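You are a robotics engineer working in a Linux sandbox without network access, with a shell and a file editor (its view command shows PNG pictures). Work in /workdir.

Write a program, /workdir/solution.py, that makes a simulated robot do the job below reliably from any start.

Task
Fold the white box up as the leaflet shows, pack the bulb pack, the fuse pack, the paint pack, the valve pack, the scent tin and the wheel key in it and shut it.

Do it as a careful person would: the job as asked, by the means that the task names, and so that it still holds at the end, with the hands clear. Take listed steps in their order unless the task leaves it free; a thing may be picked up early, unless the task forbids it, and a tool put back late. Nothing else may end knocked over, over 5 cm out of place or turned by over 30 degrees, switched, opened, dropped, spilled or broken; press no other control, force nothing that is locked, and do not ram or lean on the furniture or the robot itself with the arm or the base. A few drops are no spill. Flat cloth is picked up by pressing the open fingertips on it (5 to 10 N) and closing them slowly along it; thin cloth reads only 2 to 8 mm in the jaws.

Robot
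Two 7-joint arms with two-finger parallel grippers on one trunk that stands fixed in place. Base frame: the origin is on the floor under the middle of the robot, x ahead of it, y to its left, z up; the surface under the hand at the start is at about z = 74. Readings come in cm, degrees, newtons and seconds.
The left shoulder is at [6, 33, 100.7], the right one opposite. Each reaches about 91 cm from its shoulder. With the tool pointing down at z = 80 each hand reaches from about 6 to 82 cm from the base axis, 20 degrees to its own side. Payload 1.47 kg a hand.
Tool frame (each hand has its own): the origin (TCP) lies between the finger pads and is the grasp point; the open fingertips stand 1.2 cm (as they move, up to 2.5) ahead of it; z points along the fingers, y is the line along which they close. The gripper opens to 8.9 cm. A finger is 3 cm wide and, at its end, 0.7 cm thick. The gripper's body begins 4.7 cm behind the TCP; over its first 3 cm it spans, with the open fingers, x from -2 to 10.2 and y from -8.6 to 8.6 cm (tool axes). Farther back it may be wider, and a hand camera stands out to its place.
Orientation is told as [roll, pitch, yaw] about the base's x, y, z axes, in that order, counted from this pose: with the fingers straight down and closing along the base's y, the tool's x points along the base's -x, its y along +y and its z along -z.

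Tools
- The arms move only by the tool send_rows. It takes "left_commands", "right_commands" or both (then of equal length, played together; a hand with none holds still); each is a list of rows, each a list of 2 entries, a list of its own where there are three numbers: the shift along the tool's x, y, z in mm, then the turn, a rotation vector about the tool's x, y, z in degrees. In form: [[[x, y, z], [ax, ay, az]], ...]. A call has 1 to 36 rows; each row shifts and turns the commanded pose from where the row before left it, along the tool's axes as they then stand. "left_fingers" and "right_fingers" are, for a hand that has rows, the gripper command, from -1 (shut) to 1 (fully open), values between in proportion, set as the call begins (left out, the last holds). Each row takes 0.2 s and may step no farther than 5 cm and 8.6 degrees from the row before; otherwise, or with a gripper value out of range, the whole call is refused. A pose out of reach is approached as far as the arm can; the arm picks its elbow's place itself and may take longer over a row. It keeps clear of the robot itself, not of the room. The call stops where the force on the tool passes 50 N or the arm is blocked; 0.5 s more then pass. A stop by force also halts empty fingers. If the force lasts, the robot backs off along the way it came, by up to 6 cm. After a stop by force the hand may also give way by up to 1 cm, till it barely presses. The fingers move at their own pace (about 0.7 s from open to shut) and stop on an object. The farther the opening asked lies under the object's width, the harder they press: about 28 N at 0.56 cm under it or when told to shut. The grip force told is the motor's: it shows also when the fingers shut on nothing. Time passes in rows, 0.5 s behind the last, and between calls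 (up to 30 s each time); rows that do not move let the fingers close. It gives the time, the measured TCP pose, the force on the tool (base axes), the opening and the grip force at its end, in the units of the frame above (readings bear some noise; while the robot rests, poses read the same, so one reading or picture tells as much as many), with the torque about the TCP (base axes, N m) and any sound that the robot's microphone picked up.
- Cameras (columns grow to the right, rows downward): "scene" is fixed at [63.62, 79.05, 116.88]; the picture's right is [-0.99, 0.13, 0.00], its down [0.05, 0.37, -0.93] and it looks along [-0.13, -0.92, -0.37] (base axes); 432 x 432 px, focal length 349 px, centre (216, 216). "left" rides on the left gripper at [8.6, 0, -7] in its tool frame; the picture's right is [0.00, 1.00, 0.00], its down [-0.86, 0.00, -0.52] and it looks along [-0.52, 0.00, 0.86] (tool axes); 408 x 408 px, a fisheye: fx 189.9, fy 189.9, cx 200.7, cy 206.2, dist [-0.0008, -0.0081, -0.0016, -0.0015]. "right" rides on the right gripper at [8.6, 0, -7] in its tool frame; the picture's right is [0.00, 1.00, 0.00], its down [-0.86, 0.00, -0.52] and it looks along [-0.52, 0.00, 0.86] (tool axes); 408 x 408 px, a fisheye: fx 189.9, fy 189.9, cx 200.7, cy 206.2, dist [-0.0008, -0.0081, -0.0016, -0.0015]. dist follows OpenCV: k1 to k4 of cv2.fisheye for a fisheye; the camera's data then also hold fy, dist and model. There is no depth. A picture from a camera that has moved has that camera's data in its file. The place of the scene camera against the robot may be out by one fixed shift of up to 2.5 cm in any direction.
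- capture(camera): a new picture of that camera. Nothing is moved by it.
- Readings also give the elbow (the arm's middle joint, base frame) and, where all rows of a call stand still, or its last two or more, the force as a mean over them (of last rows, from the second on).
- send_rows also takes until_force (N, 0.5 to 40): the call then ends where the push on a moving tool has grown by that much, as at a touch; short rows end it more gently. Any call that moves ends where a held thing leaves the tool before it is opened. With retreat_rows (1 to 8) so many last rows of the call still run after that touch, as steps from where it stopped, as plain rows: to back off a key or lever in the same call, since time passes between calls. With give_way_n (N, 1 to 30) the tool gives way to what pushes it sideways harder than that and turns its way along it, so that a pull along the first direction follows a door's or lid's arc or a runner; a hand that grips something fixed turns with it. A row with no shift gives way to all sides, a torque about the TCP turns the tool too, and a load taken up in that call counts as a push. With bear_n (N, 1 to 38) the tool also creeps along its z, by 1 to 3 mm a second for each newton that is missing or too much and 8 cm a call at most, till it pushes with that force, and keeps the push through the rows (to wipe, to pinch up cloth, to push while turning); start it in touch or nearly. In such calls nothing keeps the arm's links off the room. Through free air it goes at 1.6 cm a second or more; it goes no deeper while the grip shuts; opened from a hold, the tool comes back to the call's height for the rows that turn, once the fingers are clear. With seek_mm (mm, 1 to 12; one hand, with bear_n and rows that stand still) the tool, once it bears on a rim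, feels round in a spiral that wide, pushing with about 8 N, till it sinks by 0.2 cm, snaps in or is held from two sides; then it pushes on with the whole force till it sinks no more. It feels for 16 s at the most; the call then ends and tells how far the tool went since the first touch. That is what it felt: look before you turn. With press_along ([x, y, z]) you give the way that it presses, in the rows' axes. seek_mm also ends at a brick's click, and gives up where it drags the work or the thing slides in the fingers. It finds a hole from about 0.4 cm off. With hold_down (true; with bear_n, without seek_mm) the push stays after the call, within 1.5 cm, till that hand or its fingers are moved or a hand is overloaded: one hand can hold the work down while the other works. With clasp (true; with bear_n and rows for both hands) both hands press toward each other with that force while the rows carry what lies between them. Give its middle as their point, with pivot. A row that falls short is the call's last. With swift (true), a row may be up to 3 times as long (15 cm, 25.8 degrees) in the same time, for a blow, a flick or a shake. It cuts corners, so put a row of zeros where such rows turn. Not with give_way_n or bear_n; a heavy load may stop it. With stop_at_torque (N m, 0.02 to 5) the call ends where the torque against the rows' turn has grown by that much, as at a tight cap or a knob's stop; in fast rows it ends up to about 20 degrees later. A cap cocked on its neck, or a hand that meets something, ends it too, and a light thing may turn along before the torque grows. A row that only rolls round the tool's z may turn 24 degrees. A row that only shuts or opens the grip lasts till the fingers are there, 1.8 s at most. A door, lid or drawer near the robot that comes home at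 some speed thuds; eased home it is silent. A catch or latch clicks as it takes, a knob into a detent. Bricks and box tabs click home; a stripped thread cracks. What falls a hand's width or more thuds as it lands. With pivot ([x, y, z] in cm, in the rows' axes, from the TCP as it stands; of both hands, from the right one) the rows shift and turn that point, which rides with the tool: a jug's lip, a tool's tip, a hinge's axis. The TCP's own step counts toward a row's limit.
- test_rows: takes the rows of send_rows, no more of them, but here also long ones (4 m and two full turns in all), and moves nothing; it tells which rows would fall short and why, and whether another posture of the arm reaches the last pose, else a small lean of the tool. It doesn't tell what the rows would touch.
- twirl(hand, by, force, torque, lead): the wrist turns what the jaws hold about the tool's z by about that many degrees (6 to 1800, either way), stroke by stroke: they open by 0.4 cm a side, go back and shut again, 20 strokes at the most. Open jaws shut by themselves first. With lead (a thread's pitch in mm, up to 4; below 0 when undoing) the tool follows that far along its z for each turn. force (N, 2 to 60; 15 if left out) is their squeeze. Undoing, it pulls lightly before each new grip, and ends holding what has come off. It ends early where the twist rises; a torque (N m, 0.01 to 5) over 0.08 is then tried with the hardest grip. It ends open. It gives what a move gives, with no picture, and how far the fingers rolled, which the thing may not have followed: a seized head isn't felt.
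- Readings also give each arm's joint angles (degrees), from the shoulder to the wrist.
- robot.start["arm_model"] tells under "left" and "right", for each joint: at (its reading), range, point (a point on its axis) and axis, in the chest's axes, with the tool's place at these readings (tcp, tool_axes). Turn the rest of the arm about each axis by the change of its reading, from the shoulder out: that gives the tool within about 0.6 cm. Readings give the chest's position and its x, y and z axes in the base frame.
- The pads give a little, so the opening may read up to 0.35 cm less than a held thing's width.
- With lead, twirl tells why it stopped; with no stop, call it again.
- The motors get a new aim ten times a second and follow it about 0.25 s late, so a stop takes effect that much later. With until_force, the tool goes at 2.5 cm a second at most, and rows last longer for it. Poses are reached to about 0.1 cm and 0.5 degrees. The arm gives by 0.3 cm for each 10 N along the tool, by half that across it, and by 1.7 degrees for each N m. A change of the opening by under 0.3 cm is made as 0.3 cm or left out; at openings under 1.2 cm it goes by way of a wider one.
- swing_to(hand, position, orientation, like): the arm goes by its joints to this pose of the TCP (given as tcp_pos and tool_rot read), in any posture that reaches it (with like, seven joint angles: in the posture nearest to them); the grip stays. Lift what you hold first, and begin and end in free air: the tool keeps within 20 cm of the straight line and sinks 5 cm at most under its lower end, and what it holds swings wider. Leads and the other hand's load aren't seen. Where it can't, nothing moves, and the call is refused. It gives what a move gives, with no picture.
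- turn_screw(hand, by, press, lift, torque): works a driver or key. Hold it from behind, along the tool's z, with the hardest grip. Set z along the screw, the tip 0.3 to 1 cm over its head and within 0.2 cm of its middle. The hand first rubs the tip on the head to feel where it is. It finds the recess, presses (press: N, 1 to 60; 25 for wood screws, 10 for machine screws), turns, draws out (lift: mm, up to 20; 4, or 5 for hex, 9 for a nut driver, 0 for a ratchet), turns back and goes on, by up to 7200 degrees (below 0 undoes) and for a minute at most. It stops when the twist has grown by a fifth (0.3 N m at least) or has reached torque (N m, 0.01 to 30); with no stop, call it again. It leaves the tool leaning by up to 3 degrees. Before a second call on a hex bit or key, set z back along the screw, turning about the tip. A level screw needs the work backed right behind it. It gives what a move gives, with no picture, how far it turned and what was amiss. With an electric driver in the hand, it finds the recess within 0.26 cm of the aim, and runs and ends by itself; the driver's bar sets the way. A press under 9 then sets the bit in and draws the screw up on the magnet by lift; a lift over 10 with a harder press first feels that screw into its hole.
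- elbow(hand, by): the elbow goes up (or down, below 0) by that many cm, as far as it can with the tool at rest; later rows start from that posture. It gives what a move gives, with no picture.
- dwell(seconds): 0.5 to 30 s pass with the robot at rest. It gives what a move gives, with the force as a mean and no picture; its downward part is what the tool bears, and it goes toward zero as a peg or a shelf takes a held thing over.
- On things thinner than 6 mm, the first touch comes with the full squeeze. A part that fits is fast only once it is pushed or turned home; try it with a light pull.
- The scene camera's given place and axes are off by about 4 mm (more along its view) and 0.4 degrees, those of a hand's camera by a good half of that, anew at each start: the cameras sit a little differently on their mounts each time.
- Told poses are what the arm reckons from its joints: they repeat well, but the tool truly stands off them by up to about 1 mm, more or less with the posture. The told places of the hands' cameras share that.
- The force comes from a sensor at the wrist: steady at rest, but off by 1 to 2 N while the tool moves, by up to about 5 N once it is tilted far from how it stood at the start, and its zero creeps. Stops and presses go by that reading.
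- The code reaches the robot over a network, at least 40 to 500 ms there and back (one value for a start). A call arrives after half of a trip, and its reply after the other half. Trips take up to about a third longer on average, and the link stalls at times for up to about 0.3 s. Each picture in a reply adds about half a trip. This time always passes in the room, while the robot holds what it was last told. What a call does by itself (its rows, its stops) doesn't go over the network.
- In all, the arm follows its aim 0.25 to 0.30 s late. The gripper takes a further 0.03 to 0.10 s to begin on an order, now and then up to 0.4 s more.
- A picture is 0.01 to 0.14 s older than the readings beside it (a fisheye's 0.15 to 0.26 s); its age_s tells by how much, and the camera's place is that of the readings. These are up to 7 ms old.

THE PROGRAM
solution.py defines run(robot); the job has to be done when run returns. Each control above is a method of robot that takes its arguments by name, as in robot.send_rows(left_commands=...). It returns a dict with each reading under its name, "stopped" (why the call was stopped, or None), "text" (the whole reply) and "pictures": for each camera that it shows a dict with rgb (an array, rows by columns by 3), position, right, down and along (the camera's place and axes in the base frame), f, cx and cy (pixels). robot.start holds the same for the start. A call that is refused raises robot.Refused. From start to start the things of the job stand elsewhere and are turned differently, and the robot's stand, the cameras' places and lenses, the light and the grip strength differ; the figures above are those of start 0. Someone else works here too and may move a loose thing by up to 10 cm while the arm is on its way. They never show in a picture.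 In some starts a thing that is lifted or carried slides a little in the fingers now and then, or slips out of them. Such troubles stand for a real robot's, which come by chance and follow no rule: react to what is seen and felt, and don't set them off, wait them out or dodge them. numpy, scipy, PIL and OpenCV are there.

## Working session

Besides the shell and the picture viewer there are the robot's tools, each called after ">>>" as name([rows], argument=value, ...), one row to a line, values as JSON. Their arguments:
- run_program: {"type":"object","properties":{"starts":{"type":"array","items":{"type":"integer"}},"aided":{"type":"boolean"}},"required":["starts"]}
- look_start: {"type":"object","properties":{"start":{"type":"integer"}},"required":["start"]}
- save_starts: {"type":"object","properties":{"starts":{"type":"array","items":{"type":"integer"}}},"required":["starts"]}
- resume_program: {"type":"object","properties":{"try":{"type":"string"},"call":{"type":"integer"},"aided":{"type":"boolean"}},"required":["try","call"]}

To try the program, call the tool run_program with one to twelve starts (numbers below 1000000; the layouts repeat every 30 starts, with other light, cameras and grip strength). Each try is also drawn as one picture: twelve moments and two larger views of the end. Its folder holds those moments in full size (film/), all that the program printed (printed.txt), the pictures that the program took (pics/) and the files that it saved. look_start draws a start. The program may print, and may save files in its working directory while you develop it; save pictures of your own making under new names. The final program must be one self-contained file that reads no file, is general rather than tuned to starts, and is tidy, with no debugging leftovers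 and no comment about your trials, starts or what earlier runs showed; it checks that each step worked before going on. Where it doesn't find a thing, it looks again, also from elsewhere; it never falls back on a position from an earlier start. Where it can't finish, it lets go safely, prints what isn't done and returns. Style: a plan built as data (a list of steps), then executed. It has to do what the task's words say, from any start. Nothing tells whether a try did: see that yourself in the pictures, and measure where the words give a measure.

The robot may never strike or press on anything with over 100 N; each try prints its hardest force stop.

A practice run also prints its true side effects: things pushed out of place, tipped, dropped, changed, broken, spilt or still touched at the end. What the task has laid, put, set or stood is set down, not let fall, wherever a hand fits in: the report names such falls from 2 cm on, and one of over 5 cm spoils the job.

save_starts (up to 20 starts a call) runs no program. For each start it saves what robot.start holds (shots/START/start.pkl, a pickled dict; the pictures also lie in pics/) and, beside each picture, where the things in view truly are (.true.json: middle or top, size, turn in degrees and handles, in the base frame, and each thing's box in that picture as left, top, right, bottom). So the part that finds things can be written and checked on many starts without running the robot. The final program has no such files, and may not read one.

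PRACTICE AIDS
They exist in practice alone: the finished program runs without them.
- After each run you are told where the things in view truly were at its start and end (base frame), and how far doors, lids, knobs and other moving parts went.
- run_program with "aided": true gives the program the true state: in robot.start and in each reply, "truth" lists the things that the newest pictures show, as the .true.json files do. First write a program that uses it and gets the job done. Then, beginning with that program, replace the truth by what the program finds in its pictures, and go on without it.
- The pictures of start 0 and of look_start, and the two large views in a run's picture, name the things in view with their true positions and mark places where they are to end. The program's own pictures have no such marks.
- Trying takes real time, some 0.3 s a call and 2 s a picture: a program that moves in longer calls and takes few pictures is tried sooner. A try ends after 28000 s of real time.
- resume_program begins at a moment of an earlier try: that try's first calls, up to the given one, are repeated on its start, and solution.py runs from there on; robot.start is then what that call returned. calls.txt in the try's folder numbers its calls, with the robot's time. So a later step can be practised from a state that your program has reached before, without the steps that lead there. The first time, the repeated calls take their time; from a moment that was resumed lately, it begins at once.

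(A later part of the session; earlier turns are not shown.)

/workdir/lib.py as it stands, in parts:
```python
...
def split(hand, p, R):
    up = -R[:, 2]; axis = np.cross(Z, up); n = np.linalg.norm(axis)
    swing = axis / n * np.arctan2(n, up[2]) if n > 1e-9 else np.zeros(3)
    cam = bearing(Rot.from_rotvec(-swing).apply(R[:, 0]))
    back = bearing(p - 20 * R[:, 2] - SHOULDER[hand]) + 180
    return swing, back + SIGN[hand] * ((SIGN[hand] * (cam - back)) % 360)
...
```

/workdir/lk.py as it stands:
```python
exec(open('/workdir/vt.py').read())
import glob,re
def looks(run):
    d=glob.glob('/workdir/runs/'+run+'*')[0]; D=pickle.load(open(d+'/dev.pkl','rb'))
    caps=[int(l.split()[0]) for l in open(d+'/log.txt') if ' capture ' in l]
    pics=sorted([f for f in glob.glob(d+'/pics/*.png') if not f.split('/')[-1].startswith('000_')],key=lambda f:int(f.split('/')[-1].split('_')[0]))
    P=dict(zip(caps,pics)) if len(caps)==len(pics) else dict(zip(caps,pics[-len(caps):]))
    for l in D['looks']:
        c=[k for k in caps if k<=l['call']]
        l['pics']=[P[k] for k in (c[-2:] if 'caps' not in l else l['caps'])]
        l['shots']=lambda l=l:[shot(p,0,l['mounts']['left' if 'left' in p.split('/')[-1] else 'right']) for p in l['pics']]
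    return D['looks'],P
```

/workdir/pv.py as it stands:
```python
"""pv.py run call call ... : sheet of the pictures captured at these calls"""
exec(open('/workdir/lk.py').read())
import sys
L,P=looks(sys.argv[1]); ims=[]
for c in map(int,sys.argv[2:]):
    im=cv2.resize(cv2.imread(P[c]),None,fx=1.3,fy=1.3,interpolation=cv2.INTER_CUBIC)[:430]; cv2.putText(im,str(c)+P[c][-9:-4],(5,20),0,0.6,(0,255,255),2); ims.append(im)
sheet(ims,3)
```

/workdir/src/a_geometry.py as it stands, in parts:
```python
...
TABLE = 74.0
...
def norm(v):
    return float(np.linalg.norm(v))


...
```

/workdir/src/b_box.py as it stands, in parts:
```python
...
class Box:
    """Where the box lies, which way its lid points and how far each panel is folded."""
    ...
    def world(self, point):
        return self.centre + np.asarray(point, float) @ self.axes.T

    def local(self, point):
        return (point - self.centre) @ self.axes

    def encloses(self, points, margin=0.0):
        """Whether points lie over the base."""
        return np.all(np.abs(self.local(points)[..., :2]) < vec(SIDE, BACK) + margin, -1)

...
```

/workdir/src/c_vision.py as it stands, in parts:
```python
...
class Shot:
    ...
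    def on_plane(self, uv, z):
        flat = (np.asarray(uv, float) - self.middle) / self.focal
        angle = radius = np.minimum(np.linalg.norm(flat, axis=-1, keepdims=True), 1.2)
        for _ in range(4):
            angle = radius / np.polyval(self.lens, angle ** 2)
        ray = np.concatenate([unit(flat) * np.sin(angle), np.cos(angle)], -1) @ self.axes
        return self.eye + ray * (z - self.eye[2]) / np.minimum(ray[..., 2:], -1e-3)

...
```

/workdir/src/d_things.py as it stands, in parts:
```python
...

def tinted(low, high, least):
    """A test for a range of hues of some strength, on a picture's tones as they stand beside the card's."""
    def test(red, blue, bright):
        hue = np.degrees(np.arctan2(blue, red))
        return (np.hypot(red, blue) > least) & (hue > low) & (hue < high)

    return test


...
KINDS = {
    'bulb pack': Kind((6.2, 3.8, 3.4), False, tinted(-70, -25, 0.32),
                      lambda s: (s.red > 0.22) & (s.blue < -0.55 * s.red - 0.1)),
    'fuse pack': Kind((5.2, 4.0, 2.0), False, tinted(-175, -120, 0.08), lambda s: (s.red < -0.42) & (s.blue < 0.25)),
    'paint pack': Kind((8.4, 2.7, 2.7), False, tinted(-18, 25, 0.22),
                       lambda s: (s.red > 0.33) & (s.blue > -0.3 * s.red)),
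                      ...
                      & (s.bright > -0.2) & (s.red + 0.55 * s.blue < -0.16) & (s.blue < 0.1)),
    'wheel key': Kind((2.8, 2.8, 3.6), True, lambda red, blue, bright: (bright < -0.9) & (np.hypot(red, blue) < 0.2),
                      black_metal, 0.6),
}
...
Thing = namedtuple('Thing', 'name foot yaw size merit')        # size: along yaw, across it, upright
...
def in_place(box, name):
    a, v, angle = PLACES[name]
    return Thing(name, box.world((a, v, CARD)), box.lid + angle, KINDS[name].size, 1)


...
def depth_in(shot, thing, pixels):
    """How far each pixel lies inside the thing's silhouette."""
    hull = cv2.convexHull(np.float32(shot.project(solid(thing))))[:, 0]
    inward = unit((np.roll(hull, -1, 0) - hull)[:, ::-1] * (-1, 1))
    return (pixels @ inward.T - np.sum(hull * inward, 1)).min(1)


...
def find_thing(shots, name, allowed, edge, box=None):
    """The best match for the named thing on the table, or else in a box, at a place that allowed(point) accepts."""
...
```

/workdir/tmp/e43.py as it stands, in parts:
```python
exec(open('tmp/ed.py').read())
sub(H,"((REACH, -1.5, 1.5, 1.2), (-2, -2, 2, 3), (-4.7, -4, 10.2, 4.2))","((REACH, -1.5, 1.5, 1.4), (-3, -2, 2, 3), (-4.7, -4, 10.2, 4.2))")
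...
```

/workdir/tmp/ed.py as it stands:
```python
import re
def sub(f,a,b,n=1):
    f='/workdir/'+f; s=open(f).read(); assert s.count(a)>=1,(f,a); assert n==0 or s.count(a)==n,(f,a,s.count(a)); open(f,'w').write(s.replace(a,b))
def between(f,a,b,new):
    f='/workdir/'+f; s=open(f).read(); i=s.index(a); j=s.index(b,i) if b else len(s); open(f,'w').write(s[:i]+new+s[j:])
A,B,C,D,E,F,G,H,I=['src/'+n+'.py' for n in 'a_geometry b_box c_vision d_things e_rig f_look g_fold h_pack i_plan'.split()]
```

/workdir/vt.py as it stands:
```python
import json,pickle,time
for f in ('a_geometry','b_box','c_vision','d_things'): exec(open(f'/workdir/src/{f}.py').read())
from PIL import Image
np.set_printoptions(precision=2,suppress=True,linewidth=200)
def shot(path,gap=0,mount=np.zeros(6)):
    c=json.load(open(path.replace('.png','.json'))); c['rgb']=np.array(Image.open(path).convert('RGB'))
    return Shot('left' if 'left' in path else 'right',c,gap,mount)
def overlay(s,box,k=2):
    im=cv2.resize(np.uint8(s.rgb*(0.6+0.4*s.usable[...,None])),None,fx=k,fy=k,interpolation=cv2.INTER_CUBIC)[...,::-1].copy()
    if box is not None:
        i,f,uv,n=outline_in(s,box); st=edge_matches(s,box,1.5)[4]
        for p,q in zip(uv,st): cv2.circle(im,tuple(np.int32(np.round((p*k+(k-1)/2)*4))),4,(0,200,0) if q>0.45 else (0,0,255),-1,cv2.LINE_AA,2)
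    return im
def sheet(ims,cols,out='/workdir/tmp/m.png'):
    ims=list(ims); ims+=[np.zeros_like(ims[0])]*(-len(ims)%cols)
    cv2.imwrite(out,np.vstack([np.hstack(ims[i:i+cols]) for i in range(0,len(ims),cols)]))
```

>>> resume_program(try="056_start36", call=396, aided=true)

```text
start 36: the program ran to its end; ended at 1382 s after 327 calls; force stops 0; side effects: ws good bulbs was dropped, not set down; ws good valves was dropped, not set down; ws good key was dropped, not set down; bulb pack was let fall 5 cm into its place; valve pack was let fall 5 cm into its place; wheel key was let fall 5 cm into its place; picture: runs/061_start36/film.png
truly, at the start (base frame, cm): white box middle [61.3, 2.9, 74.1], turned -23.0 degrees; bulb pack middle [68.7, -33.4, 75.7], turned -169.0 degrees; white box inside top [61.3, 3.1, 74.3], turned -23.0 degrees; fuse pack middle [49.6, -23.8, 75.0], turned 19.0 degrees; paint pack middle [54.1, -40.2, 75.3], turned 73.0 degrees; valve pack middle [65.2, 52.1, 75.1], turned -35.0 degrees; scent tin middle [71.4, 36.8, 75.3], turned 44.0 degrees; wheel key middle [48.5, 43.8, 75.8], turned -66.0 degrees; white box left lid wing middle [58.9, 26.7, 74.1], turned to 0.0 degrees (shut 90.0, open 0.0); white box inner wall middle [55.0, -11.8, 74.1], turned to 0.0 degrees (shut 90.0, open 0.0); white box left front ear middle [45.5, -2.0, 74.1], turned to -0.0 degrees (shut 90.0, open 0.0); white box wall top middle [56.0, -9.3, 74.1], turned to -0.0 degrees (shut 90.0, open 0.0); white box lid flap middle [73.2, 30.7, 74.1], turned to 0.0 degrees (shut 90.0, open 0.0); white box lid middle [69.4, 21.9, 74.1], turned to 0.0 degrees (shut 90.0, open 0.0); white box left back ear middle [53.9, 17.5, 74.1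], turned to 0.0 degrees (shut 90.0, open 0.0); white box front wall middle [57.1, -6.8, 74.1], turned to -0.0 degrees (shut 90.0, open 0.0)
truly, at the end (base frame, cm): white box middle [53.0, -8.9, 74.1], turned 0.0 degrees; bulb pack middle [60.9, -11.6, 77.4], turned -109.0 degrees; white box inside top [53.0, -8.7, 74.3], turned 0.0 degrees; fuse pack middle [50.5, -4.5, 75.3], turned -7.0 degrees; paint pack middle [46.4, -10.2, 75.6], turned 91.0 degrees; valve pack middle [54.4, -11.0, 75.4], turned -82.0 degrees; scent tin middle [60.4, -5.2, 75.7], turned -42.0 degrees; wheel key middle [55.9, -5.9, 76.4], turned -161.0 degrees; white box lid flap middle [52.9, 14.3, 89.1], turned to 57.0 degrees (shut 90.0, open 0.0); white box left lid wing middle [43.2, 7.7, 83.8], turned to 89.3 degrees (shut 90.0, open 0.0); white box lid middle [52.9, 8.7, 82.2], turned to -0.2 degrees (shut 90.0, open 0.0); white box wall top middle [53.0, -16.8, 79.0], turned to 89.2 degrees (shut 90.0, open 0.0); white box front wall middle [53.0, -17.1, 76.6], turned to 89.4 degrees (shut 90.0, open 0.0); white box inner wall middle [53.0, -16.4, 76.6], turned to 89.9 degrees (shut 90.0, open 0.0); white box right lid wing middle [62.6, 7.8, 83.8], turned to 91.4 degrees (shut 90.0, open 0.0); white box left side middle [42.8, -8.9, 76.6], turned to 89.2 degrees (shut 90.0, open 0.0)
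truly, parts that move: white box left lid wing turns from 90 (shut) to 0 (open) degrees: 0 at the start, 0 to 89.3 on the way, 89.3 at the end; white box inner wall turns from 90 (shut) to 0 (open) degrees: 0 at the start, 0 to 89.9 on the way, 89.9 at the end; white box left front ear turns from 90 (shut) to 0 (open) degrees: -0 at the start, -0 to 89.6 on the way, 89.6 at the end; white box wall top turns from 90 (shut) to 0 (open) degrees: -0 at the start, -0 to 89.2 on the way, 89.2 at the end; white box lid flap turns from 90 (shut) to 0 (open) degrees: 0 at the start, 0 to 57 on the way, 57 at the end; white box lid turns from 90 (shut) to 0 (open) degrees: 0 at the start, -0.2 to 0 on the way, -0.2 at the end; white box left back ear turns from 90 (shut) to 0 (open) degrees: 0 at the start, 0 to 85.2 on the way, 85.2 at the end; white box front wall turns from 90 (shut) to 0 (open) degrees: -0 at the start, -0 to 89.4 on the way, 89.4 at the end
FAILED at 21 pack the wheel key t=1382 troubles 16
```

```bash
cd /workdir && cut -c1-330 runs/061_start36/notes.txt
```

```text
  INJECT drop at [ 7.12 -5.78 10.46]
  TROUBLE at 9: a thing slipped out of the fingers
   bu [ 7.9 -2.7  3.4] y8 t90 seen[ 8.4 -3.5] (6.2, 3.8, 3.4)
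[16 c14 t807] pack the bulb pack ag0.62 (11.7 -8.9 89.9) FW=90/89 WT=90/89 IW=90/90 BW=41/41 FL=57/57 fS=90 fFE=90/90 fBE=84 fW=93 nS=90/89 nFE=90 nBE=84/85 nW=84/89
  !! 15 left hand out of reach, approached as far as the arm can: row 13 (row 13: the arm is stretched; short by 2.9 cm and 8.0 degrees)
  TROUBLE at 15: a pose is out of reach
   bu [ 7.9 -2.7  3.4] y8 t90 seen[ 8.3 -3.5] (6.2, 3.8, 3.4)
[16 c20 t817] pack the bulb pack ag0.63 (11.7 -8.9 89.9) 
  !! 21 left hand out of reach, approached as far as the arm can: row 13 (row 13: the arm is stretched; short by 2.6 cm and 7.0 degrees)
  TROUBLE at 21: a pose is out of reach
   bu [ 7.9 -2.7  3.4] y8 t90 seen[ 8.4 -3.3] (6.2, 3.8, 3.4)
[16 c26 t828] pack the bulb pack ag0.63 (11.7 -8.8 89.9) 
  !! 27 left hand out of reach, approached as far as the arm can: row 13 (row 13: the arm is stretched; short by 2.9 cm and 8.0 degrees)
  TROUBLE at 27: a pose is out of reach
   bu [ 7.9 -2.7  3.4] y8 t90 seen[ 8.4 -3.3] (6.2, 3.8, 3.4)
[16 c34 t840] pack the bulb pack ag0.63 (11.7 -8.9 89.9) 
  !! 35 left hand out of reach, approached as far as the arm can: row 13 (row 13: the arm is stretched; short by 3.1 cm and 7.0 degrees)
  TROUBLE at 35: a pose is out of reach
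   bu [ 7.9 -2.7  3.4] y8 t90 seen[ 8.4 -3.4] (6.2, 3.8, 3.4)
[16 c40 t849] pack the bulb pack ag0.64 (11.7 -8.8 89.9) 
  !! 41 left hand out of reach, approached as far as the arm can: row 13 (row 13: the arm is stretched; short by 2.9 cm and 7.0 degrees)
  TROUBLE at 41: a pose is out of reach
   bu [ 7.9 -2.8  3.4] y8 t90 seen[ 8.3 -3.6] (6.2, 3.8, 3.4)
[16 c46 t860] pack the bulb pack ag0.62 (11.7 -8.8 90.0) 
   fu [-1.2  4.1  1.3] y-90 t0
[17 c63 t898] pack the fuse pack ag0.64 (11.7 -8.8 90.0) fW=93/91 in:f
  INJECT drop at [-1.65 -6.69 10.53]
  TROUBLE at 72: a thing slipped out of the fingers
   fu [-1.2  4.1  1.3] y-90 t0 | pa [-1.7 -3.2  4.5] y-17 t90 seen[-1.8 -3.1] (2.7, 2.7, 8.4)
[18 c77 t924] pack the paint pack ag0.67 (11.7 -8.8 89.9)  in:f
   fu [-1.2  4.2  1.3] y-90 t0 | pa [-6.6 -1.3  1.6] y0 t180
[18 c114 t1009] pack the paint pack ag0.64 (11.7 -8.9 90.0)  in:f,p
  INJECT drop at [ 2.6  -1.24  9.98]
  TROUBLE at 124: a thing slipped out of the fingers
   fu [-1.2  4.1  1.3] y90 t0 | pa [-6.6 -1.4  1.6] y-0 t180 | va [ 2.4 -1.3  2.4] y-4 t17 seen[ 2.4 -1.2] (7.0, 3.6, 2.2)
[19 c129 t1041] pack the valve pack ag0.67 (11.7 -8.8 90.0)  in:f,p
  !! 130 left hand out of reach, approached as far as the arm can: row 11 (row 11: the arm would meet the other arm; short by 0.8 cm and 2.0 degrees)
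  TROUBLE at 130: a pose is out of reach
   fu [-1.2  4.1  1.3] y90 t0 | pa [-6.6 -1.4  1.6] y-0 t180 | va [ 2.4 -1.3  2.4] y-4 t17 seen[ 2.5 -1.1] (7.0, 3.6, 2.2)
[19 c135 t1050] pack the valve pack ag0.65 (11.7 -8.8 90.0)  in:f,p
  !! 136 left hand out of reach, approached as far as the arm can: row 11 (row 11: the arm would meet the other arm; short by 1.5 cm and 5.0 degrees)
  TROUBLE at 136: a pose is out of reach
   fu [-1.2  4.1  1.3] y90 t0 | pa [-6.6 -1.3  1.6] y-0 t180 | va [ 2.4 -1.3  2.4] y-4 t17 seen[ 2.5 -1.2] (7.0, 3.6, 2.2)
[19 c141 t1059] pack the valve pack ag0.67 (11.7 -8.8 90.0)  in:f,p
  !! 142 left hand out of reach, approached as far as the arm can: row 11 (row 11: the arm would meet the other arm; short by 1.4 cm and 4.0 degrees)
  TROUBLE at 142: a pose is out of reach
   fu [-1.2  4.1  1.3] y-90 t0 | pa [-6.6 -1.4  1.6] y0 t180 | va [ 2.4 -1.3  2.4] y-4 t17 seen[ 2.5 -1.2] (7.0, 3.6, 2.2)
[19 c147 t1068] pack the valve pack ag0.66 (11.7 -8.8 90.0)  in:f,p
  !! 148 left hand out of reach, approached as far as the arm can: row 11 (row 11: the arm would meet the other arm; short by 1.5 cm and 5.0 degrees)
  TROUBLE at 148: a pose is out of reach
   fu [-1.2  4.1  1.3] y90 t0 | pa [-6.6 -1.4  1.6] y-0 t180 | va [ 2.4 -1.3  2.4] y-4 t17 seen[ 2.5 -1.2] (7.0, 3.6, 2.2)
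[19 c155 t1079] pack the valve pack ag0.66 (11.7 -8.8 90.0)  in:f,p
  !! 156 left hand out of reach, approached as far as the arm can: row 11 (row 11: the arm would meet the other arm; short by 0.7 cm and 2.0 degrees)
  TROUBLE at 156: a pose is out of reach
   fu [-1.2  4.1  1.3] y-90 t0 | pa [-6.6 -1.4  1.6] y0 t180 | va [ 2.4 -1.3  2.4] y-4 t17 seen[ 2.5 -1.2] (7.0, 3.6, 2.2)
[19 c161 t1088] pack the valve pack ag0.66 (11.7 -8.8 90.0)  in:f,p
  TROUBLE at 170: the place for a thing is not free
   fu [-1.7  4.1  1.3] y85 t0 | pa [-6.6 -1.3  1.6] y-0 t180 | sc [12.  50.4  1.3] y-43 t0 seen[12.1 50.4] (5.2, 5.2, 2.7)
[20 c180 t1133] pack the scent tin ag0.67 (11.7 -8.9 90.0)  in:f,p
  TROUBLE at 189: the place for a thing is not free
   fu [-1.9  4.2  1.3] y83 t0 | pa [-6.6 -1.3  1.6] y-0 t180 | sc [12.  50.5  1.3] y-43 t0 seen[12.1 50.5] (5.2, 5.2, 2.7)
[20 c199 t1178] pack the scent tin ag0.67 (11.7 -8.9 90.0)  in:f,p
   fu [-1.8  4.2  1.3] y83 t0 | pa [-6.6 -1.3  1.6] y0 t180 | sc [5.5 3.7 1.6] y42 t0
[20 c214 t1213] pack the scent tin ag0.66 (11.7 -8.9 90.0)  in:s,f,p
  INJECT drop at [ 0.45  4.33 10.53]
  TROUBLE at 224: a thing slipped out of the fingers
   fu [-2.6  4.4  1.3] y83 t0 | pa [-6.6 -1.3  1.6] y1 t180 | sc [7.3 3.7 1.7] y48 t0 | wh [2.8 3.  2.4] y-71 t57
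[21 c247 t1267] pack the wheel key ag0.77 (11.7 -8.9 89.9) fS=90/89 in:s,f,p
[21 c265 t1292] find the box and the (11.7 -8.9 89.9)  in:s,f,p
[21 c285 t1319] find the box and the (11.7 -8.9 89.9)  in:s,f,p
[21 c305 t1348] find the box and the (11.7 -8.9 89.9)  in:s,f,p
[21 c323 t1375] find the box and the (11.7 -8.9 89.9)  in:s,f,p
FAILED at 21 pack the wheel key
```

```bash
cd /workdir && grep -n "capture" runs/061_start36/log.txt | awk -F: '{print $2}' | awk '$1>=224 && $1<=250' | cut -c1-40 | tr '\n' ';'; python pv.py 061 $(grep "capture" runs/061_start36/log.txt | awk '$1>=224 && $1<=236{print $1}' | head -3)
```

```text
228 capture {'camera';229 capture {'camera';231 capture {'camera';232 capture {'camera';234 capture {'camera';235 capture {'camera';237 capture {'camera';238 capture {'camera';240 capture {'camera';241 capture {'camera';243 capture {'camera';244 capture {'camera';246 capture {'camera';247 capture {'camera';249 capture {'camera';250 capture {'camera';
```

View /workdir/tmp/m.png

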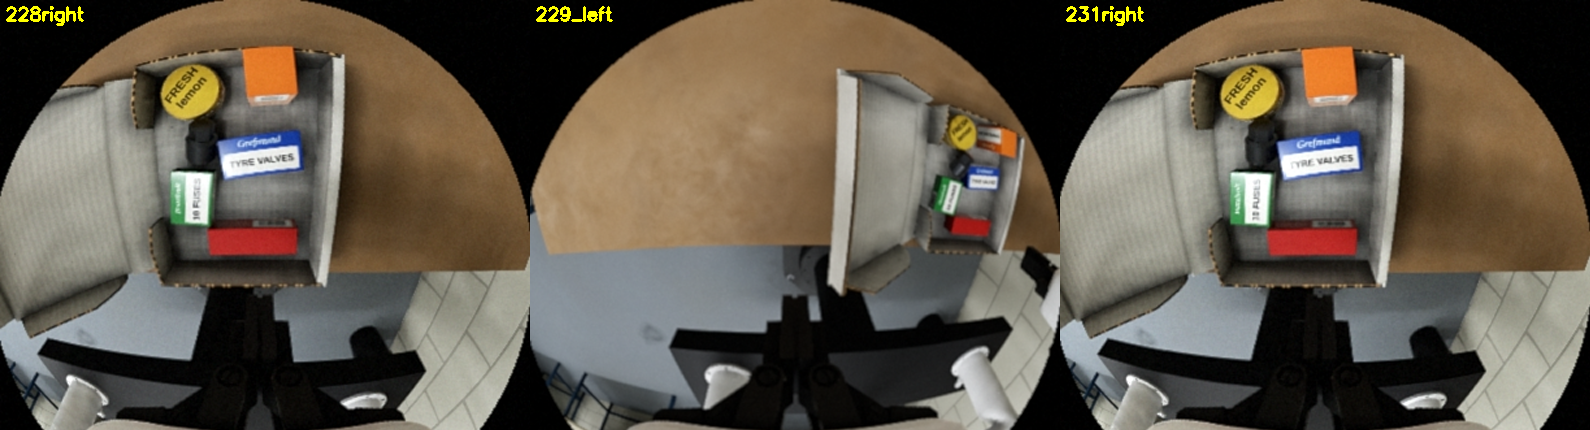

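```bash
cd /workdir && cat > tmp/t31.py <<'E'
exec(open('/workdir/lk.py').read())
from multiprocessing import Pool
def one(run):
    L,P=looks(run); out=[]
    for l in L:
        if not l['what'].startswith('pack the'): continue
        b=Box(*l['after']); sh=[s for s in l['shots']() if b.encloses(s.eye,-1.5)]
        t=find_thing(sh,'wheel key',lambda p:True,l['edge'],b)
        if t or l['step']==21: out.append('%d:%s'%(l['step'], t and (b.local(t.foot)[:2].round(1).tolist(),round(t.merit,2))))
    return run+' '+' '.join(out)
runs=[d.split('/')[-1] for a in ('052','056','061') for d in sorted(glob.glob('/workdir/runs/'+a+'*'))]
with Pool(2) as p:
    for r in p.imap(one,runs): print(r)
E
python tmp/t31.py 2>&1 | sed 's/np.float64//g' | tail -20
```

```text
052_start30 16:([-8.0, 6.7], (0.7)) 17:([6.1, -6.7], (0.66)) 21:([-7.2, 5.5], (0.55))
052_start31 
052_start32 16:([-8.0, -6.2], (0.85)) 17:([-8.1, -6.1], (0.77)) 18:([8.2, -6.6], (0.68)) 19:([-4.7, -6.7], (0.73)) 20:([-8.0, -6.1], (0.56)) 21:None
052_start33 16:([6.0, -6.7], (0.73)) 17:([-8.0, 6.8], (0.67)) 21:None
052_start34 16:([6.1, -6.8], (0.76)) 17:([6.0, -6.7], (0.76)) 17:([6.1, -6.8], (0.75)) 19:([-4.7, -5.4], (0.79)) 21:([-6.8, 5.3], (0.64))
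052_start35 16:([-8.5, 6.2], (0.66)) 17:([6.0, -6.9], (0.62)) 19:([-4.0, -5.7], (0.85)) 21:([-6.8, 5.3], (0.58))
052_start44 
052_start49 
056_start31 16:([5.9, -6.8], (0.67)) 17:([5.9, -6.9], (0.68)) 19:([-4.9, -5.8], (0.56)) 21:([-6.7, 5.3], (0.67))
056_start36 16:([6.0, -6.6], (0.75)) 17:([6.1, -6.7], (0.81)) 17:([5.9, -6.5], (0.71)) 18:([8.2, 7.0], (0.57)) 19:([8.1, 7.1], (0.56)) 19:([-9.6, -4.5], (0.66)) 21:([-6.3, 4.8], (0.83))
056_start37 16:([6.1, -6.9], (0.65)) 17:([6.1, -6.9], (0.63)) 21:([-6.1, 4.9], (0.82))
056_start38 16:([6.0, -6.4], (0.74)) 17:([-7.9, 6.9], (0.66)) 21:None
056_start39 16:([8.1, 6.8], (0.69)) 17:([-7.9, 6.7], (0.72)) 18:([8.1, 6.9], (0.6)) 19:([-4.2, -5.8], (0.88)) 20:([-4.1, -5.9], (0.77)) 20:([-3.9, -6.2], (0.58)) 21:None
056_start40 16:([6.0, -6.8], (0.8)) 17:([5.9, -6.8], (0.76)) 19:([-0.8, -6.2], (0.58)) 21:([-6.8, 5.4], (0.63))
056_start44 16:([-8.0, -6.2], (0.84)) 17:([-8.1, -6.2], (0.85)) 19:([-7.9, -6.5], (0.59)) 20:([-8.0, -6.4], (0.69)) 21:None
056_start49 16:([6.1, -6.7], (0.72)) 17:([-7.9, 6.8], (0.7)) 18:([8.2, 6.9], (0.6)) 19:([-3.7, -5.7], (0.73)) 20:([-3.8, -5.8], (0.74)) 21:([-3.6, -6.1], (0.66))
061_start36 16:([8.2, -6.4], (0.99)) 16:([8.2, -6.4], (0.99)) 16:([8.2, -6.4], (0.99)) 16:([8.2, -6.4], (0.99)) 16:([8.2, -6.4], (1.0)) 16:([8.2, -6.4], (0.99)) 17:([8.3, -6.2], (1.0)) 18:([8.2, -6.2], (1.0)) 18:([8.5, -6.1], (1.0)) 21:([3.4, 2.7], (0.9))
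```

```bash
cd /workdir && cat > tmp/t32.py <<'E'
exec(open('/workdir/lk.py').read())
from multiprocessing import Pool
def one(run):
    L,P=looks(run); out=[]; ims=[]
    for l in L:
        if not l['what'].startswith('pack the'): continue
        b=Box(*l['after']); sh=[s for s in l['shots']() if b.encloses(s.eye,-1.5)]
        if not sh: continue
        s=sh[0]; grid=np.moveaxis(np.indices(s.usable.shape)[::-1],0,-1)
        inside=(s.usable>0)&b.encloses(s.on_plane(grid,TABLE+3),-0.7)
        br=s.bright-np.median(s.bright[inside]); sm=cv2.medianBlur(np.float32(br),5)
        er=cv2.dilate(sm,cv2.getStructuringElement(cv2.MORPH_ELLIPSE,(15,15)))   # darkest disc
        er[~inside]=0; r,c=np.unravel_index(er.argmin(),er.shape); p=b.local(s.on_plane(np.array([c,r]),TABLE+2))
        out.append('%d:%.2f'%(l['step'],er.min())+('@%.0f,%.0f'%(p[0],p[1]) if l['step']==21 else ''))
        if l['step']==21: ims.append(np.uint8(s.rgb[20:240,80:330,::-1]))
    return run+' '+' '.join(out),ims
runs=[d.split('/')[-1] for a in ('052','056','061') for d in sorted(glob.glob('/workdir/runs/'+a+'*'))]
I=[]
with Pool(2) as p:
    for r,ims in p.imap(one,runs): print(r); I+=ims[-1:]
sheet(I,5)
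E
python tmp/t32.py 2>&1 | tail -20
```

```text
052_start30 16:-1.01 17:-0.98 18:-0.98 19:-0.93 20:-0.84 21:-1.09@-9,7
052_start31 
052_start32 16:-1.04 17:-1.00 18:-1.36 19:-1.17 20:-1.18 21:-1.12@-6,4
052_start33 16:-1.01 17:-0.99 18:-0.92 19:-0.92 20:-1.03 21:-1.08@-9,7
052_start34 16:-0.93 17:-0.95 17:-0.96 18:-0.97 19:-1.05 20:-0.98 21:-1.01@-6,-5
052_start35 16:-0.96 17:-0.92 18:-1.09 19:-1.15 20:-1.03 21:-1.05@-6,-5
052_start44 
052_start49 
056_start31 16:-1.02 17:-0.97 18:-0.94 19:-0.82 20:-0.72 21:-0.98@-10,7
056_start36 16:-1.07 17:-1.04 17:-1.00 18:-1.04 19:-1.07 19:-1.02 19:-0.95 19:-1.00 20:-0.79 21:-1.05@-9,7
056_start37 16:-1.01 17:-0.92 18:-0.89 19:-0.88 20:-0.71 21:-1.05@-9,7
056_start38 16:-1.03 17:-0.98 18:-1.00 19:-0.98 19:-0.86 20:-0.77 21:-1.16@-10,7
056_start39 16:-1.04 17:-1.03 18:-1.05 19:-0.96 20:-0.95 20:-0.82 21:-1.07@-9,7
056_start40 16:-1.00 17:-0.94 18:-1.09 19:-1.05 20:-1.00 21:-0.98@-10,7
056_start44 16:-1.13 17:-1.00 18:-1.48 19:-1.31 20:-1.24 21:-1.16@-9,-6
056_start49 16:-1.05 17:-0.95 18:-1.00 19:-1.10 20:-1.01 21:-1.09@-9,7
061_start36 16:-1.08 16:-1.10 16:-1.10 16:-1.10 16:-1.11 16:-1.09 17:-1.06 18:-1.48 18:-1.11 19:-0.94 19:-0.93 19:-0.94 19:-0.94 19:-0.93 19:-0.94 20:-0.92 20:-0.93 20:-0.84 21:-0.84@4,2
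```

View /workdir/tmp/m.png

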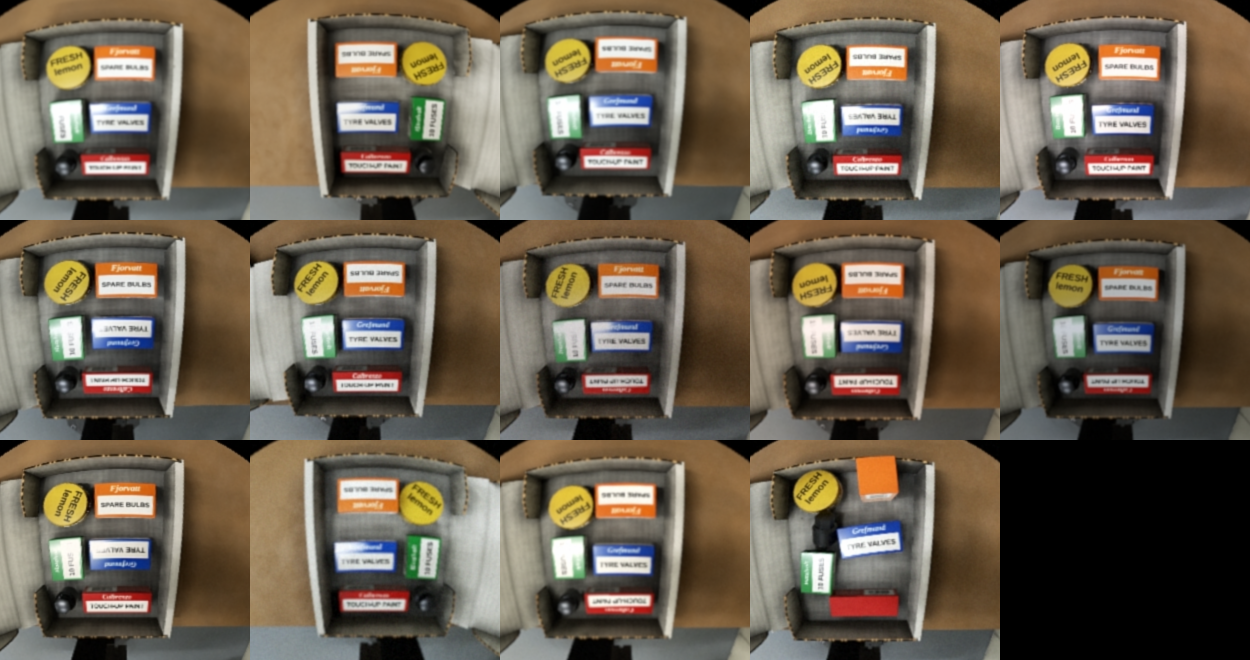

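```bash
cd /workdir && cat > tmp/t33.py <<'E'
exec(open('/workdir/lk.py').read())
ims=[]
for run in ['052_start30','052_start32','052_start34','056_start31','056_start38','056_start39','056_start40','056_start44','056_start49','061_start36']:
    L,P=looks(run); l=[l for l in L if l['what'].startswith('pack the')][-1]
    b=Box(*l['after']); s=[s for s in l['shots']() if b.encloses(s.eye,-1.5)][0]
    grid=np.moveaxis(np.indices(s.usable.shape)[::-1],0,-1)
    inside=(s.usable>0)&b.encloses(s.on_plane(grid,TABLE+3),-0.7)
    r,bl,br=(cv2.GaussianBlur(np.float32(t-np.median(t[inside])),(0,0),1.5) for t in (s.red,s.blue,s.bright))
    kp=b.world((-6.65,4.9,0.3)) if run[:3]!='061' else b.world((2.8,3,0.5))
    d=depth_in(s,Thing('wheel key',kp,0,(2.8,2.8,3.6),1),grid.reshape(-1,2)).reshape(r.shape)
    key=d>2; sh=inside&(d<-6)&(br<-0.8)&(np.hypot(r,bl)<0.3)
    q=lambda m:' '.join('%s'%np.percentile(t[m],[15,50,85]).round(2) for t in (r,bl,br))
    print(run,'key',q(key),'| shadow',q(sh))
    ims.append(np.uint8(np.clip(128+np.stack([bl*700,br*60,r*700],-1),0,255))[20:240,80:330])
sheet(ims,5)
E
python tmp/t33.py 2>&1 | tail -20
```

```text
052_start30 key [-0.06 -0.04 -0.  ] [-0.    0.06  0.1 ] [-1.5  -0.98 -0.14] | shadow [-0.    0.05  0.08] [-0.14 -0.08 -0.01] [-1.16 -1.   -0.87]
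052_start32 key [-0.05 -0.03 -0.01] [-0.02  0.03  0.1 ] [-1.59 -1.21 -0.78] | shadow [0.02 0.07 0.15] [-0.14 -0.08 -0.01] [-1.33 -1.15 -0.91]
052_start34 key [-0.06 -0.04 -0.  ] [-0.    0.06  0.1 ] [-1.49 -1.08 -0.14] | shadow [-0.02  0.03  0.08] [-0.14 -0.06  0.  ] [-1.22 -1.03 -0.86]
056_start31 key [-0.05 -0.05 -0.01] [-0.    0.04  0.1 ] [-1.54 -1.02 -0.01] | shadow [-0.    0.05  0.1 ] [-0.16 -0.1  -0.01] [-1.19 -1.05 -0.88]
056_start38 key [-0.05 -0.03  0.03] [-0.01  0.06  0.11] [-1.65 -0.93 -0.03] | shadow [0.   0.07 0.11] [-0.17 -0.09 -0.  ] [-1.36 -1.08 -0.86]
056_start39 key [-0.06 -0.05 -0.01] [-0.01  0.06  0.11] [-1.62 -1.08 -0.02] | shadow [0.   0.05 0.09] [-0.15 -0.08 -0.  ] [-1.36 -1.07 -0.88]
056_start40 key [-0.05 -0.04  0.01] [-0.01  0.04  0.1 ] [-1.71 -1.22 -0.05] | shadow [-0.01  0.04  0.08] [-0.17 -0.1  -0.01] [-1.23 -1.04 -0.89]
056_start44 key [-0.06 -0.05 -0.03] [0.01 0.07 0.12] [-1.45 -1.1  -0.54] | shadow [-0.01  0.05  0.09] [-0.12 -0.06  0.  ] [-1.35 -1.08 -0.89]
056_start49 key [-0.06 -0.04 -0.01] [-0.    0.07  0.11] [-1.36 -0.89 -0.04] | shadow [-0.01  0.04  0.09] [-0.14 -0.07 -0.  ] [-1.28 -1.09 -0.9 ]
061_start36 key [-0.06 -0.04 -0.02] [0.02 0.06 0.13] [-1.26 -0.94 -0.78] | shadow [-0.    0.05  0.09] [-0.15 -0.09 -0.03] [-1.35 -1.13 -0.91]
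```

View /workdir/tmp/m.png

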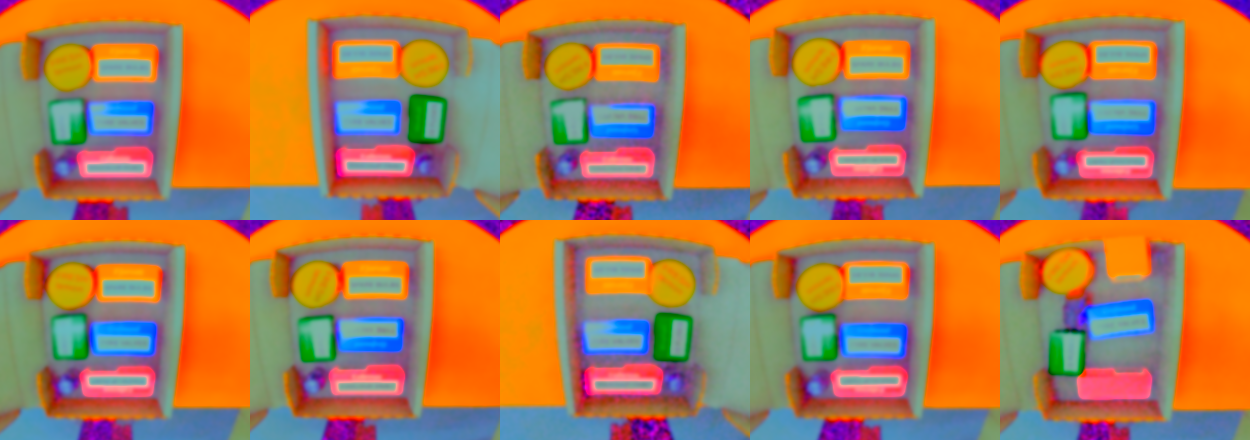

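```bash
cd /workdir && python - <<'E'
exec(open('tmp/ed.py').read())
sub(D,'''def tinted(low, high, least):''','''def black_on_card(red, blue, bright):
    """Shadows on the card are as dark as the metal, but warmer."""
    return (bright < -0.6) & (blue - red > 0.03) & (np.hypot(red, blue) < 0.2)


def tinted(low, high, least):''')
sub(D,'''True, lambda red, blue, bright: (bright < -0.9) & (np.hypot(red, blue) < 0.2),
                      black_metal, 0.6),''','''True, black_on_card, black_metal, 0.6),''')
E
python tmp/t31.py 2>&1 | sed 's/np.float64//g' | tail -20
```

```text
052_start30 21:([-6.6, 5.0], (0.73))
052_start31 
052_start32 21:([-7.3, 4.8], (1.0))
052_start33 21:([-6.5, 4.9], (0.67))
052_start34 21:([-6.5, 5.1], (0.75))
052_start35 21:([-6.4, 5.2], (0.9))
052_start44 
052_start49 
056_start31 21:([-6.5, 5.1], (0.67))
056_start36 21:([-6.7, 5.3], (0.74))
056_start37 21:([-6.6, 5.4], (0.79))
056_start38 21:None
056_start39 21:([-6.8, 5.3], (0.75))
056_start40 21:([-6.5, 5.2], (0.6))
056_start44 21:([-6.8, 5.1], (0.85))
056_start49 21:([-7.0, 5.2], (0.75))
061_start36 21:([2.1, 3.1], (0.85))
```

```bash
cd /workdir && cat > tmp/t34.py <<'E'
exec(open('/workdir/lk.py').read())
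from multiprocessing import Pool
def one(run):
    L,P=looks(run); out=[]
    for l in L:
        if not l['what'].startswith(('pack the','pull')): continue
        b=Box(*l['after']); sh=[s for s in l['shots']() if b.encloses(s.eye,-1.5)]
        for k,n in enumerate(KINDS):
            t=find_thing(sh,n,lambda p:True,l['edge'],b); exp=n in l['packed']
            if t and (not exp or norm(t.foot-in_place(b,n).foot)>0.9): out.append('%d:%s %s%s'%(l['step'],n[:2],'OFF' if exp else 'FALSE',(b.local(t.foot)[:2].round(1).tolist(),round(float(t.merit),2))))
            if exp and not t and sh: out.append('%d:%s miss'%(l['step'],n[:2]))
    return run+' '+' '.join(out)
runs=[d.split('/')[-1] for a in ('052','056') for d in sorted(glob.glob('/workdir/runs/'+a+'*'))]
with Pool(2) as p:
    for r in p.imap(one,runs): print(r)
E
time python tmp/t34.py 2>&1 | sed 's/np.float64//g' | tail -20
```

```text
052_start30 16:bu FALSE([5.7, -2.7], 1.0) 17:bu FALSE([5.8, -2.7], 1.0) 17:fu FALSE([-2.0, 4.4], 0.99) 18:bu FALSE([5.7, -2.7], 1.0) 18:fu FALSE([-1.9, 4.7], 0.98) 18:pa FALSE([-6.7, -1.5], 1.0) 19:bu FALSE([5.7, -2.7], 1.0) 19:fu FALSE([-1.9, 4.7], 0.98) 19:pa FALSE([-6.7, -1.6], 1.0) 19:va FALSE([-0.9, -2.1], 0.98) 20:bu FALSE([5.7, -2.5], 0.96) 20:fu FALSE([-1.9, 4.7], 0.98) 20:pa FALSE([-6.7, -1.5], 1.0) 20:va FALSE([-0.9, -2.2], 0.97) 20:sc FALSE([5.6, 3.6], 1.0) 21:bu FALSE([5.7, -2.5], 0.97) 21:fu FALSE([-2.0, 4.7], 0.98) 21:pa FALSE([-6.7, -1.5], 0.98) 21:va FALSE([-0.9, -2.2], 0.98) 21:sc FALSE([5.5, 3.6], 1.0) 21:wh FALSE([-6.6, 5.0], 0.73)
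052_start31 
052_start32 16:bu FALSE([5.6, -2.8], 0.99) 17:bu FALSE([5.6, -2.8], 1.0) 17:fu FALSE([-1.2, 4.6], 1.0) 18:bu FALSE([5.6, -2.8], 1.0) 18:fu FALSE([-1.3, 4.6], 1.0) 18:pa FALSE([-6.8, -1.7], 0.97) 19:bu FALSE([5.7, -2.8], 1.0) 19:fu FALSE([-1.2, 4.6], 1.0) 19:pa FALSE([-6.9, -1.7], 0.97) 19:va FALSE([-1.3, -2.5], 0.97) 20:bu FALSE([5.6, -2.7], 0.96) 20:fu FALSE([-1.2, 4.6], 1.0) 20:pa FALSE([-6.9, -1.7], 0.96) 20:va FALSE([-1.3, -2.5], 0.99) 20:sc FALSE([5.4, 3.6], 1.0) 21:bu FALSE([5.6, -2.8], 0.95) 21:fu FALSE([-1.3, 4.6], 0.98) 21:pa FALSE([-6.9, -1.7], 0.94) 21:va FALSE([-1.2, -2.6], 0.99) 21:sc FALSE([5.5, 3.5], 1.0) 21:wh FALSE([-7.3, 4.8], 1.0)
052_start33 16:bu FALSE([5.9, -2.6], 1.0) 17:bu FALSE([5.9, -2.6], 1.0) 17:fu FALSE([-1.9, 4.8], 0.97) 18:bu FALSE([5.9, -2.6], 1.0) 18:fu FALSE([-2.0, 4.8], 0.97) 18:pa FALSE([-6.4, -1.4], 1.0) 19:bu FALSE([5.9, -2.6], 1.0) 19:fu FALSE([-2.0, 4.8], 0.96) 19:pa FALSE([-6.5, -1.4], 1.0) 19:va FALSE([-0.7, -2.0], 0.98) 20:bu FALSE([5.9, -2.5], 0.95) 20:fu FALSE([-2.4, 4.9], 0.98) 20:pa FALSE([-6.5, -1.4], 1.0) 20:va FALSE([-0.7, -2.0], 0.97) 20:sc FALSE([5.5, 3.8], 1.0) 21:bu FALSE([5.9, -2.5], 0.95) 21:fu FALSE([-2.1, 4.9], 0.97) 21:pa FALSE([-6.4, -1.4], 0.99) 21:va FALSE([-0.7, -2.0], 0.97) 21:sc FALSE([5.5, 3.8], 1.0) 21:wh FALSE([-6.5, 4.9], 0.67)
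052_start34 16:bu FALSE([5.7, -2.6], 1.0) 17:bu FALSE([5.7, -2.6], 1.0) 17:bu FALSE([5.7, -2.6], 1.0) 17:fu FALSE([-1.1, 4.4], 1.0) 18:bu FALSE([5.6, -2.6], 1.0) 18:fu FALSE([-1.2, 4.4], 1.0) 18:pa FALSE([-6.8, -1.5], 1.0) 19:bu FALSE([5.7, -2.6], 1.0) 19:fu FALSE([-1.2, 4.4], 1.0) 19:pa FALSE([-6.8, -1.5], 1.0) 19:va FALSE([-1.3, -2.0], 0.99) 20:bu FALSE([5.6, -2.5], 0.95) 20:fu FALSE([-1.2, 4.4], 1.0) 20:pa FALSE([-6.8, -1.5], 1.0) 20:va FALSE([-1.3, -2.1], 0.98) 20:sc FALSE([5.5, 3.8], 1.0) 21:bu FALSE([5.7, -2.5], 0.95) 21:fu FALSE([-2.1, 4.6], 0.98) 21:pa FALSE([-6.9, -1.5], 1.0) 21:va FALSE([-1.3, -2.0], 0.99) 21:sc FALSE([5.5, 3.8], 1.0) 21:wh FALSE([-6.5, 5.1], 0.75)
052_start35 16:bu FALSE([5.6, -2.8], 1.0) 17:bu FALSE([5.6, -2.8], 1.0) 17:fu FALSE([-0.9, 4.5], 1.0) 18:bu FALSE([5.6, -2.8], 1.0) 18:fu FALSE([-0.9, 4.5], 1.0) 18:pa FALSE([-6.8, -1.7], 1.0) 19:bu FALSE([5.6, -2.9], 1.0) 19:fu FALSE([-1.0, 4.5], 1.0) 19:pa FALSE([-6.8, -1.7], 1.0) 19:va FALSE([-1.2, -2.1], 0.99) 20:bu FALSE([5.6, -2.8], 0.99) 20:fu FALSE([-1.0, 4.5], 1.0) 20:pa FALSE([-6.8, -1.7], 1.0) 20:va FALSE([-1.3, -2.1], 0.99) 20:sc FALSE([5.7, 4.0], 1.0) 21:bu FALSE([5.6, -2.8], 1.0) 21:fu FALSE([-0.6, 4.5], 1.0) 21:pa FALSE([-6.9, -1.6], 1.0) 21:va FALSE([-1.3, -2.1], 0.99) 21:sc FALSE([5.6, 4.0], 1.0) 21:wh FALSE([-6.4, 5.2], 0.9)
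052_start44 
052_start49 
056_start31 
056_start36 18:fu OFF([-2.1, 4.6], 0.97) 19:bu OFF([5.6, -1.4], 1.0) 19:fu OFF([-1.1, 5.3], 1.0) 19:pa OFF([-6.9, -0.6], 1.0) 22:bu miss 22:fu miss 22:pa miss 22:va miss 22:sc miss 22:wh miss 22:bu miss 22:fu miss 22:pa miss 22:va miss 22:sc miss 22:wh miss 22:bu miss 22:fu miss 22:pa miss 22:va OFF([-7.9, 4.6], 0.66) 22:sc miss 22:wh miss 22:bu miss 22:fu miss 22:pa miss 22:va OFF([-3.8, 6.4], 0.95) 22:sc miss 22:wh miss
056_start37 20:fu OFF([-2.1, 4.6], 0.97) 21:fu OFF([-2.2, 4.6], 0.98)
056_start38 17:fu OFF([-2.2, 4.4], 0.98) 18:fu OFF([-2.2, 4.1], 0.98) 19:fu OFF([-2.1, 4.4], 0.98) 19:fu OFF([-2.1, 4.5], 0.98) 20:fu OFF([-2.2, 4.4], 0.98) 21:wh miss
056_start39 20:fu OFF([-1.9, 4.7], 0.98) 20:fu OFF([-2.1, 4.7], 0.99)
056_start40 
056_start44 
056_start49 19:fu OFF([-2.0, 4.7], 0.97) 20:fu OFF([-2.0, 4.7], 0.97)
real	2m26.490s
user	4m44.706s
sys	0m2.354s
```

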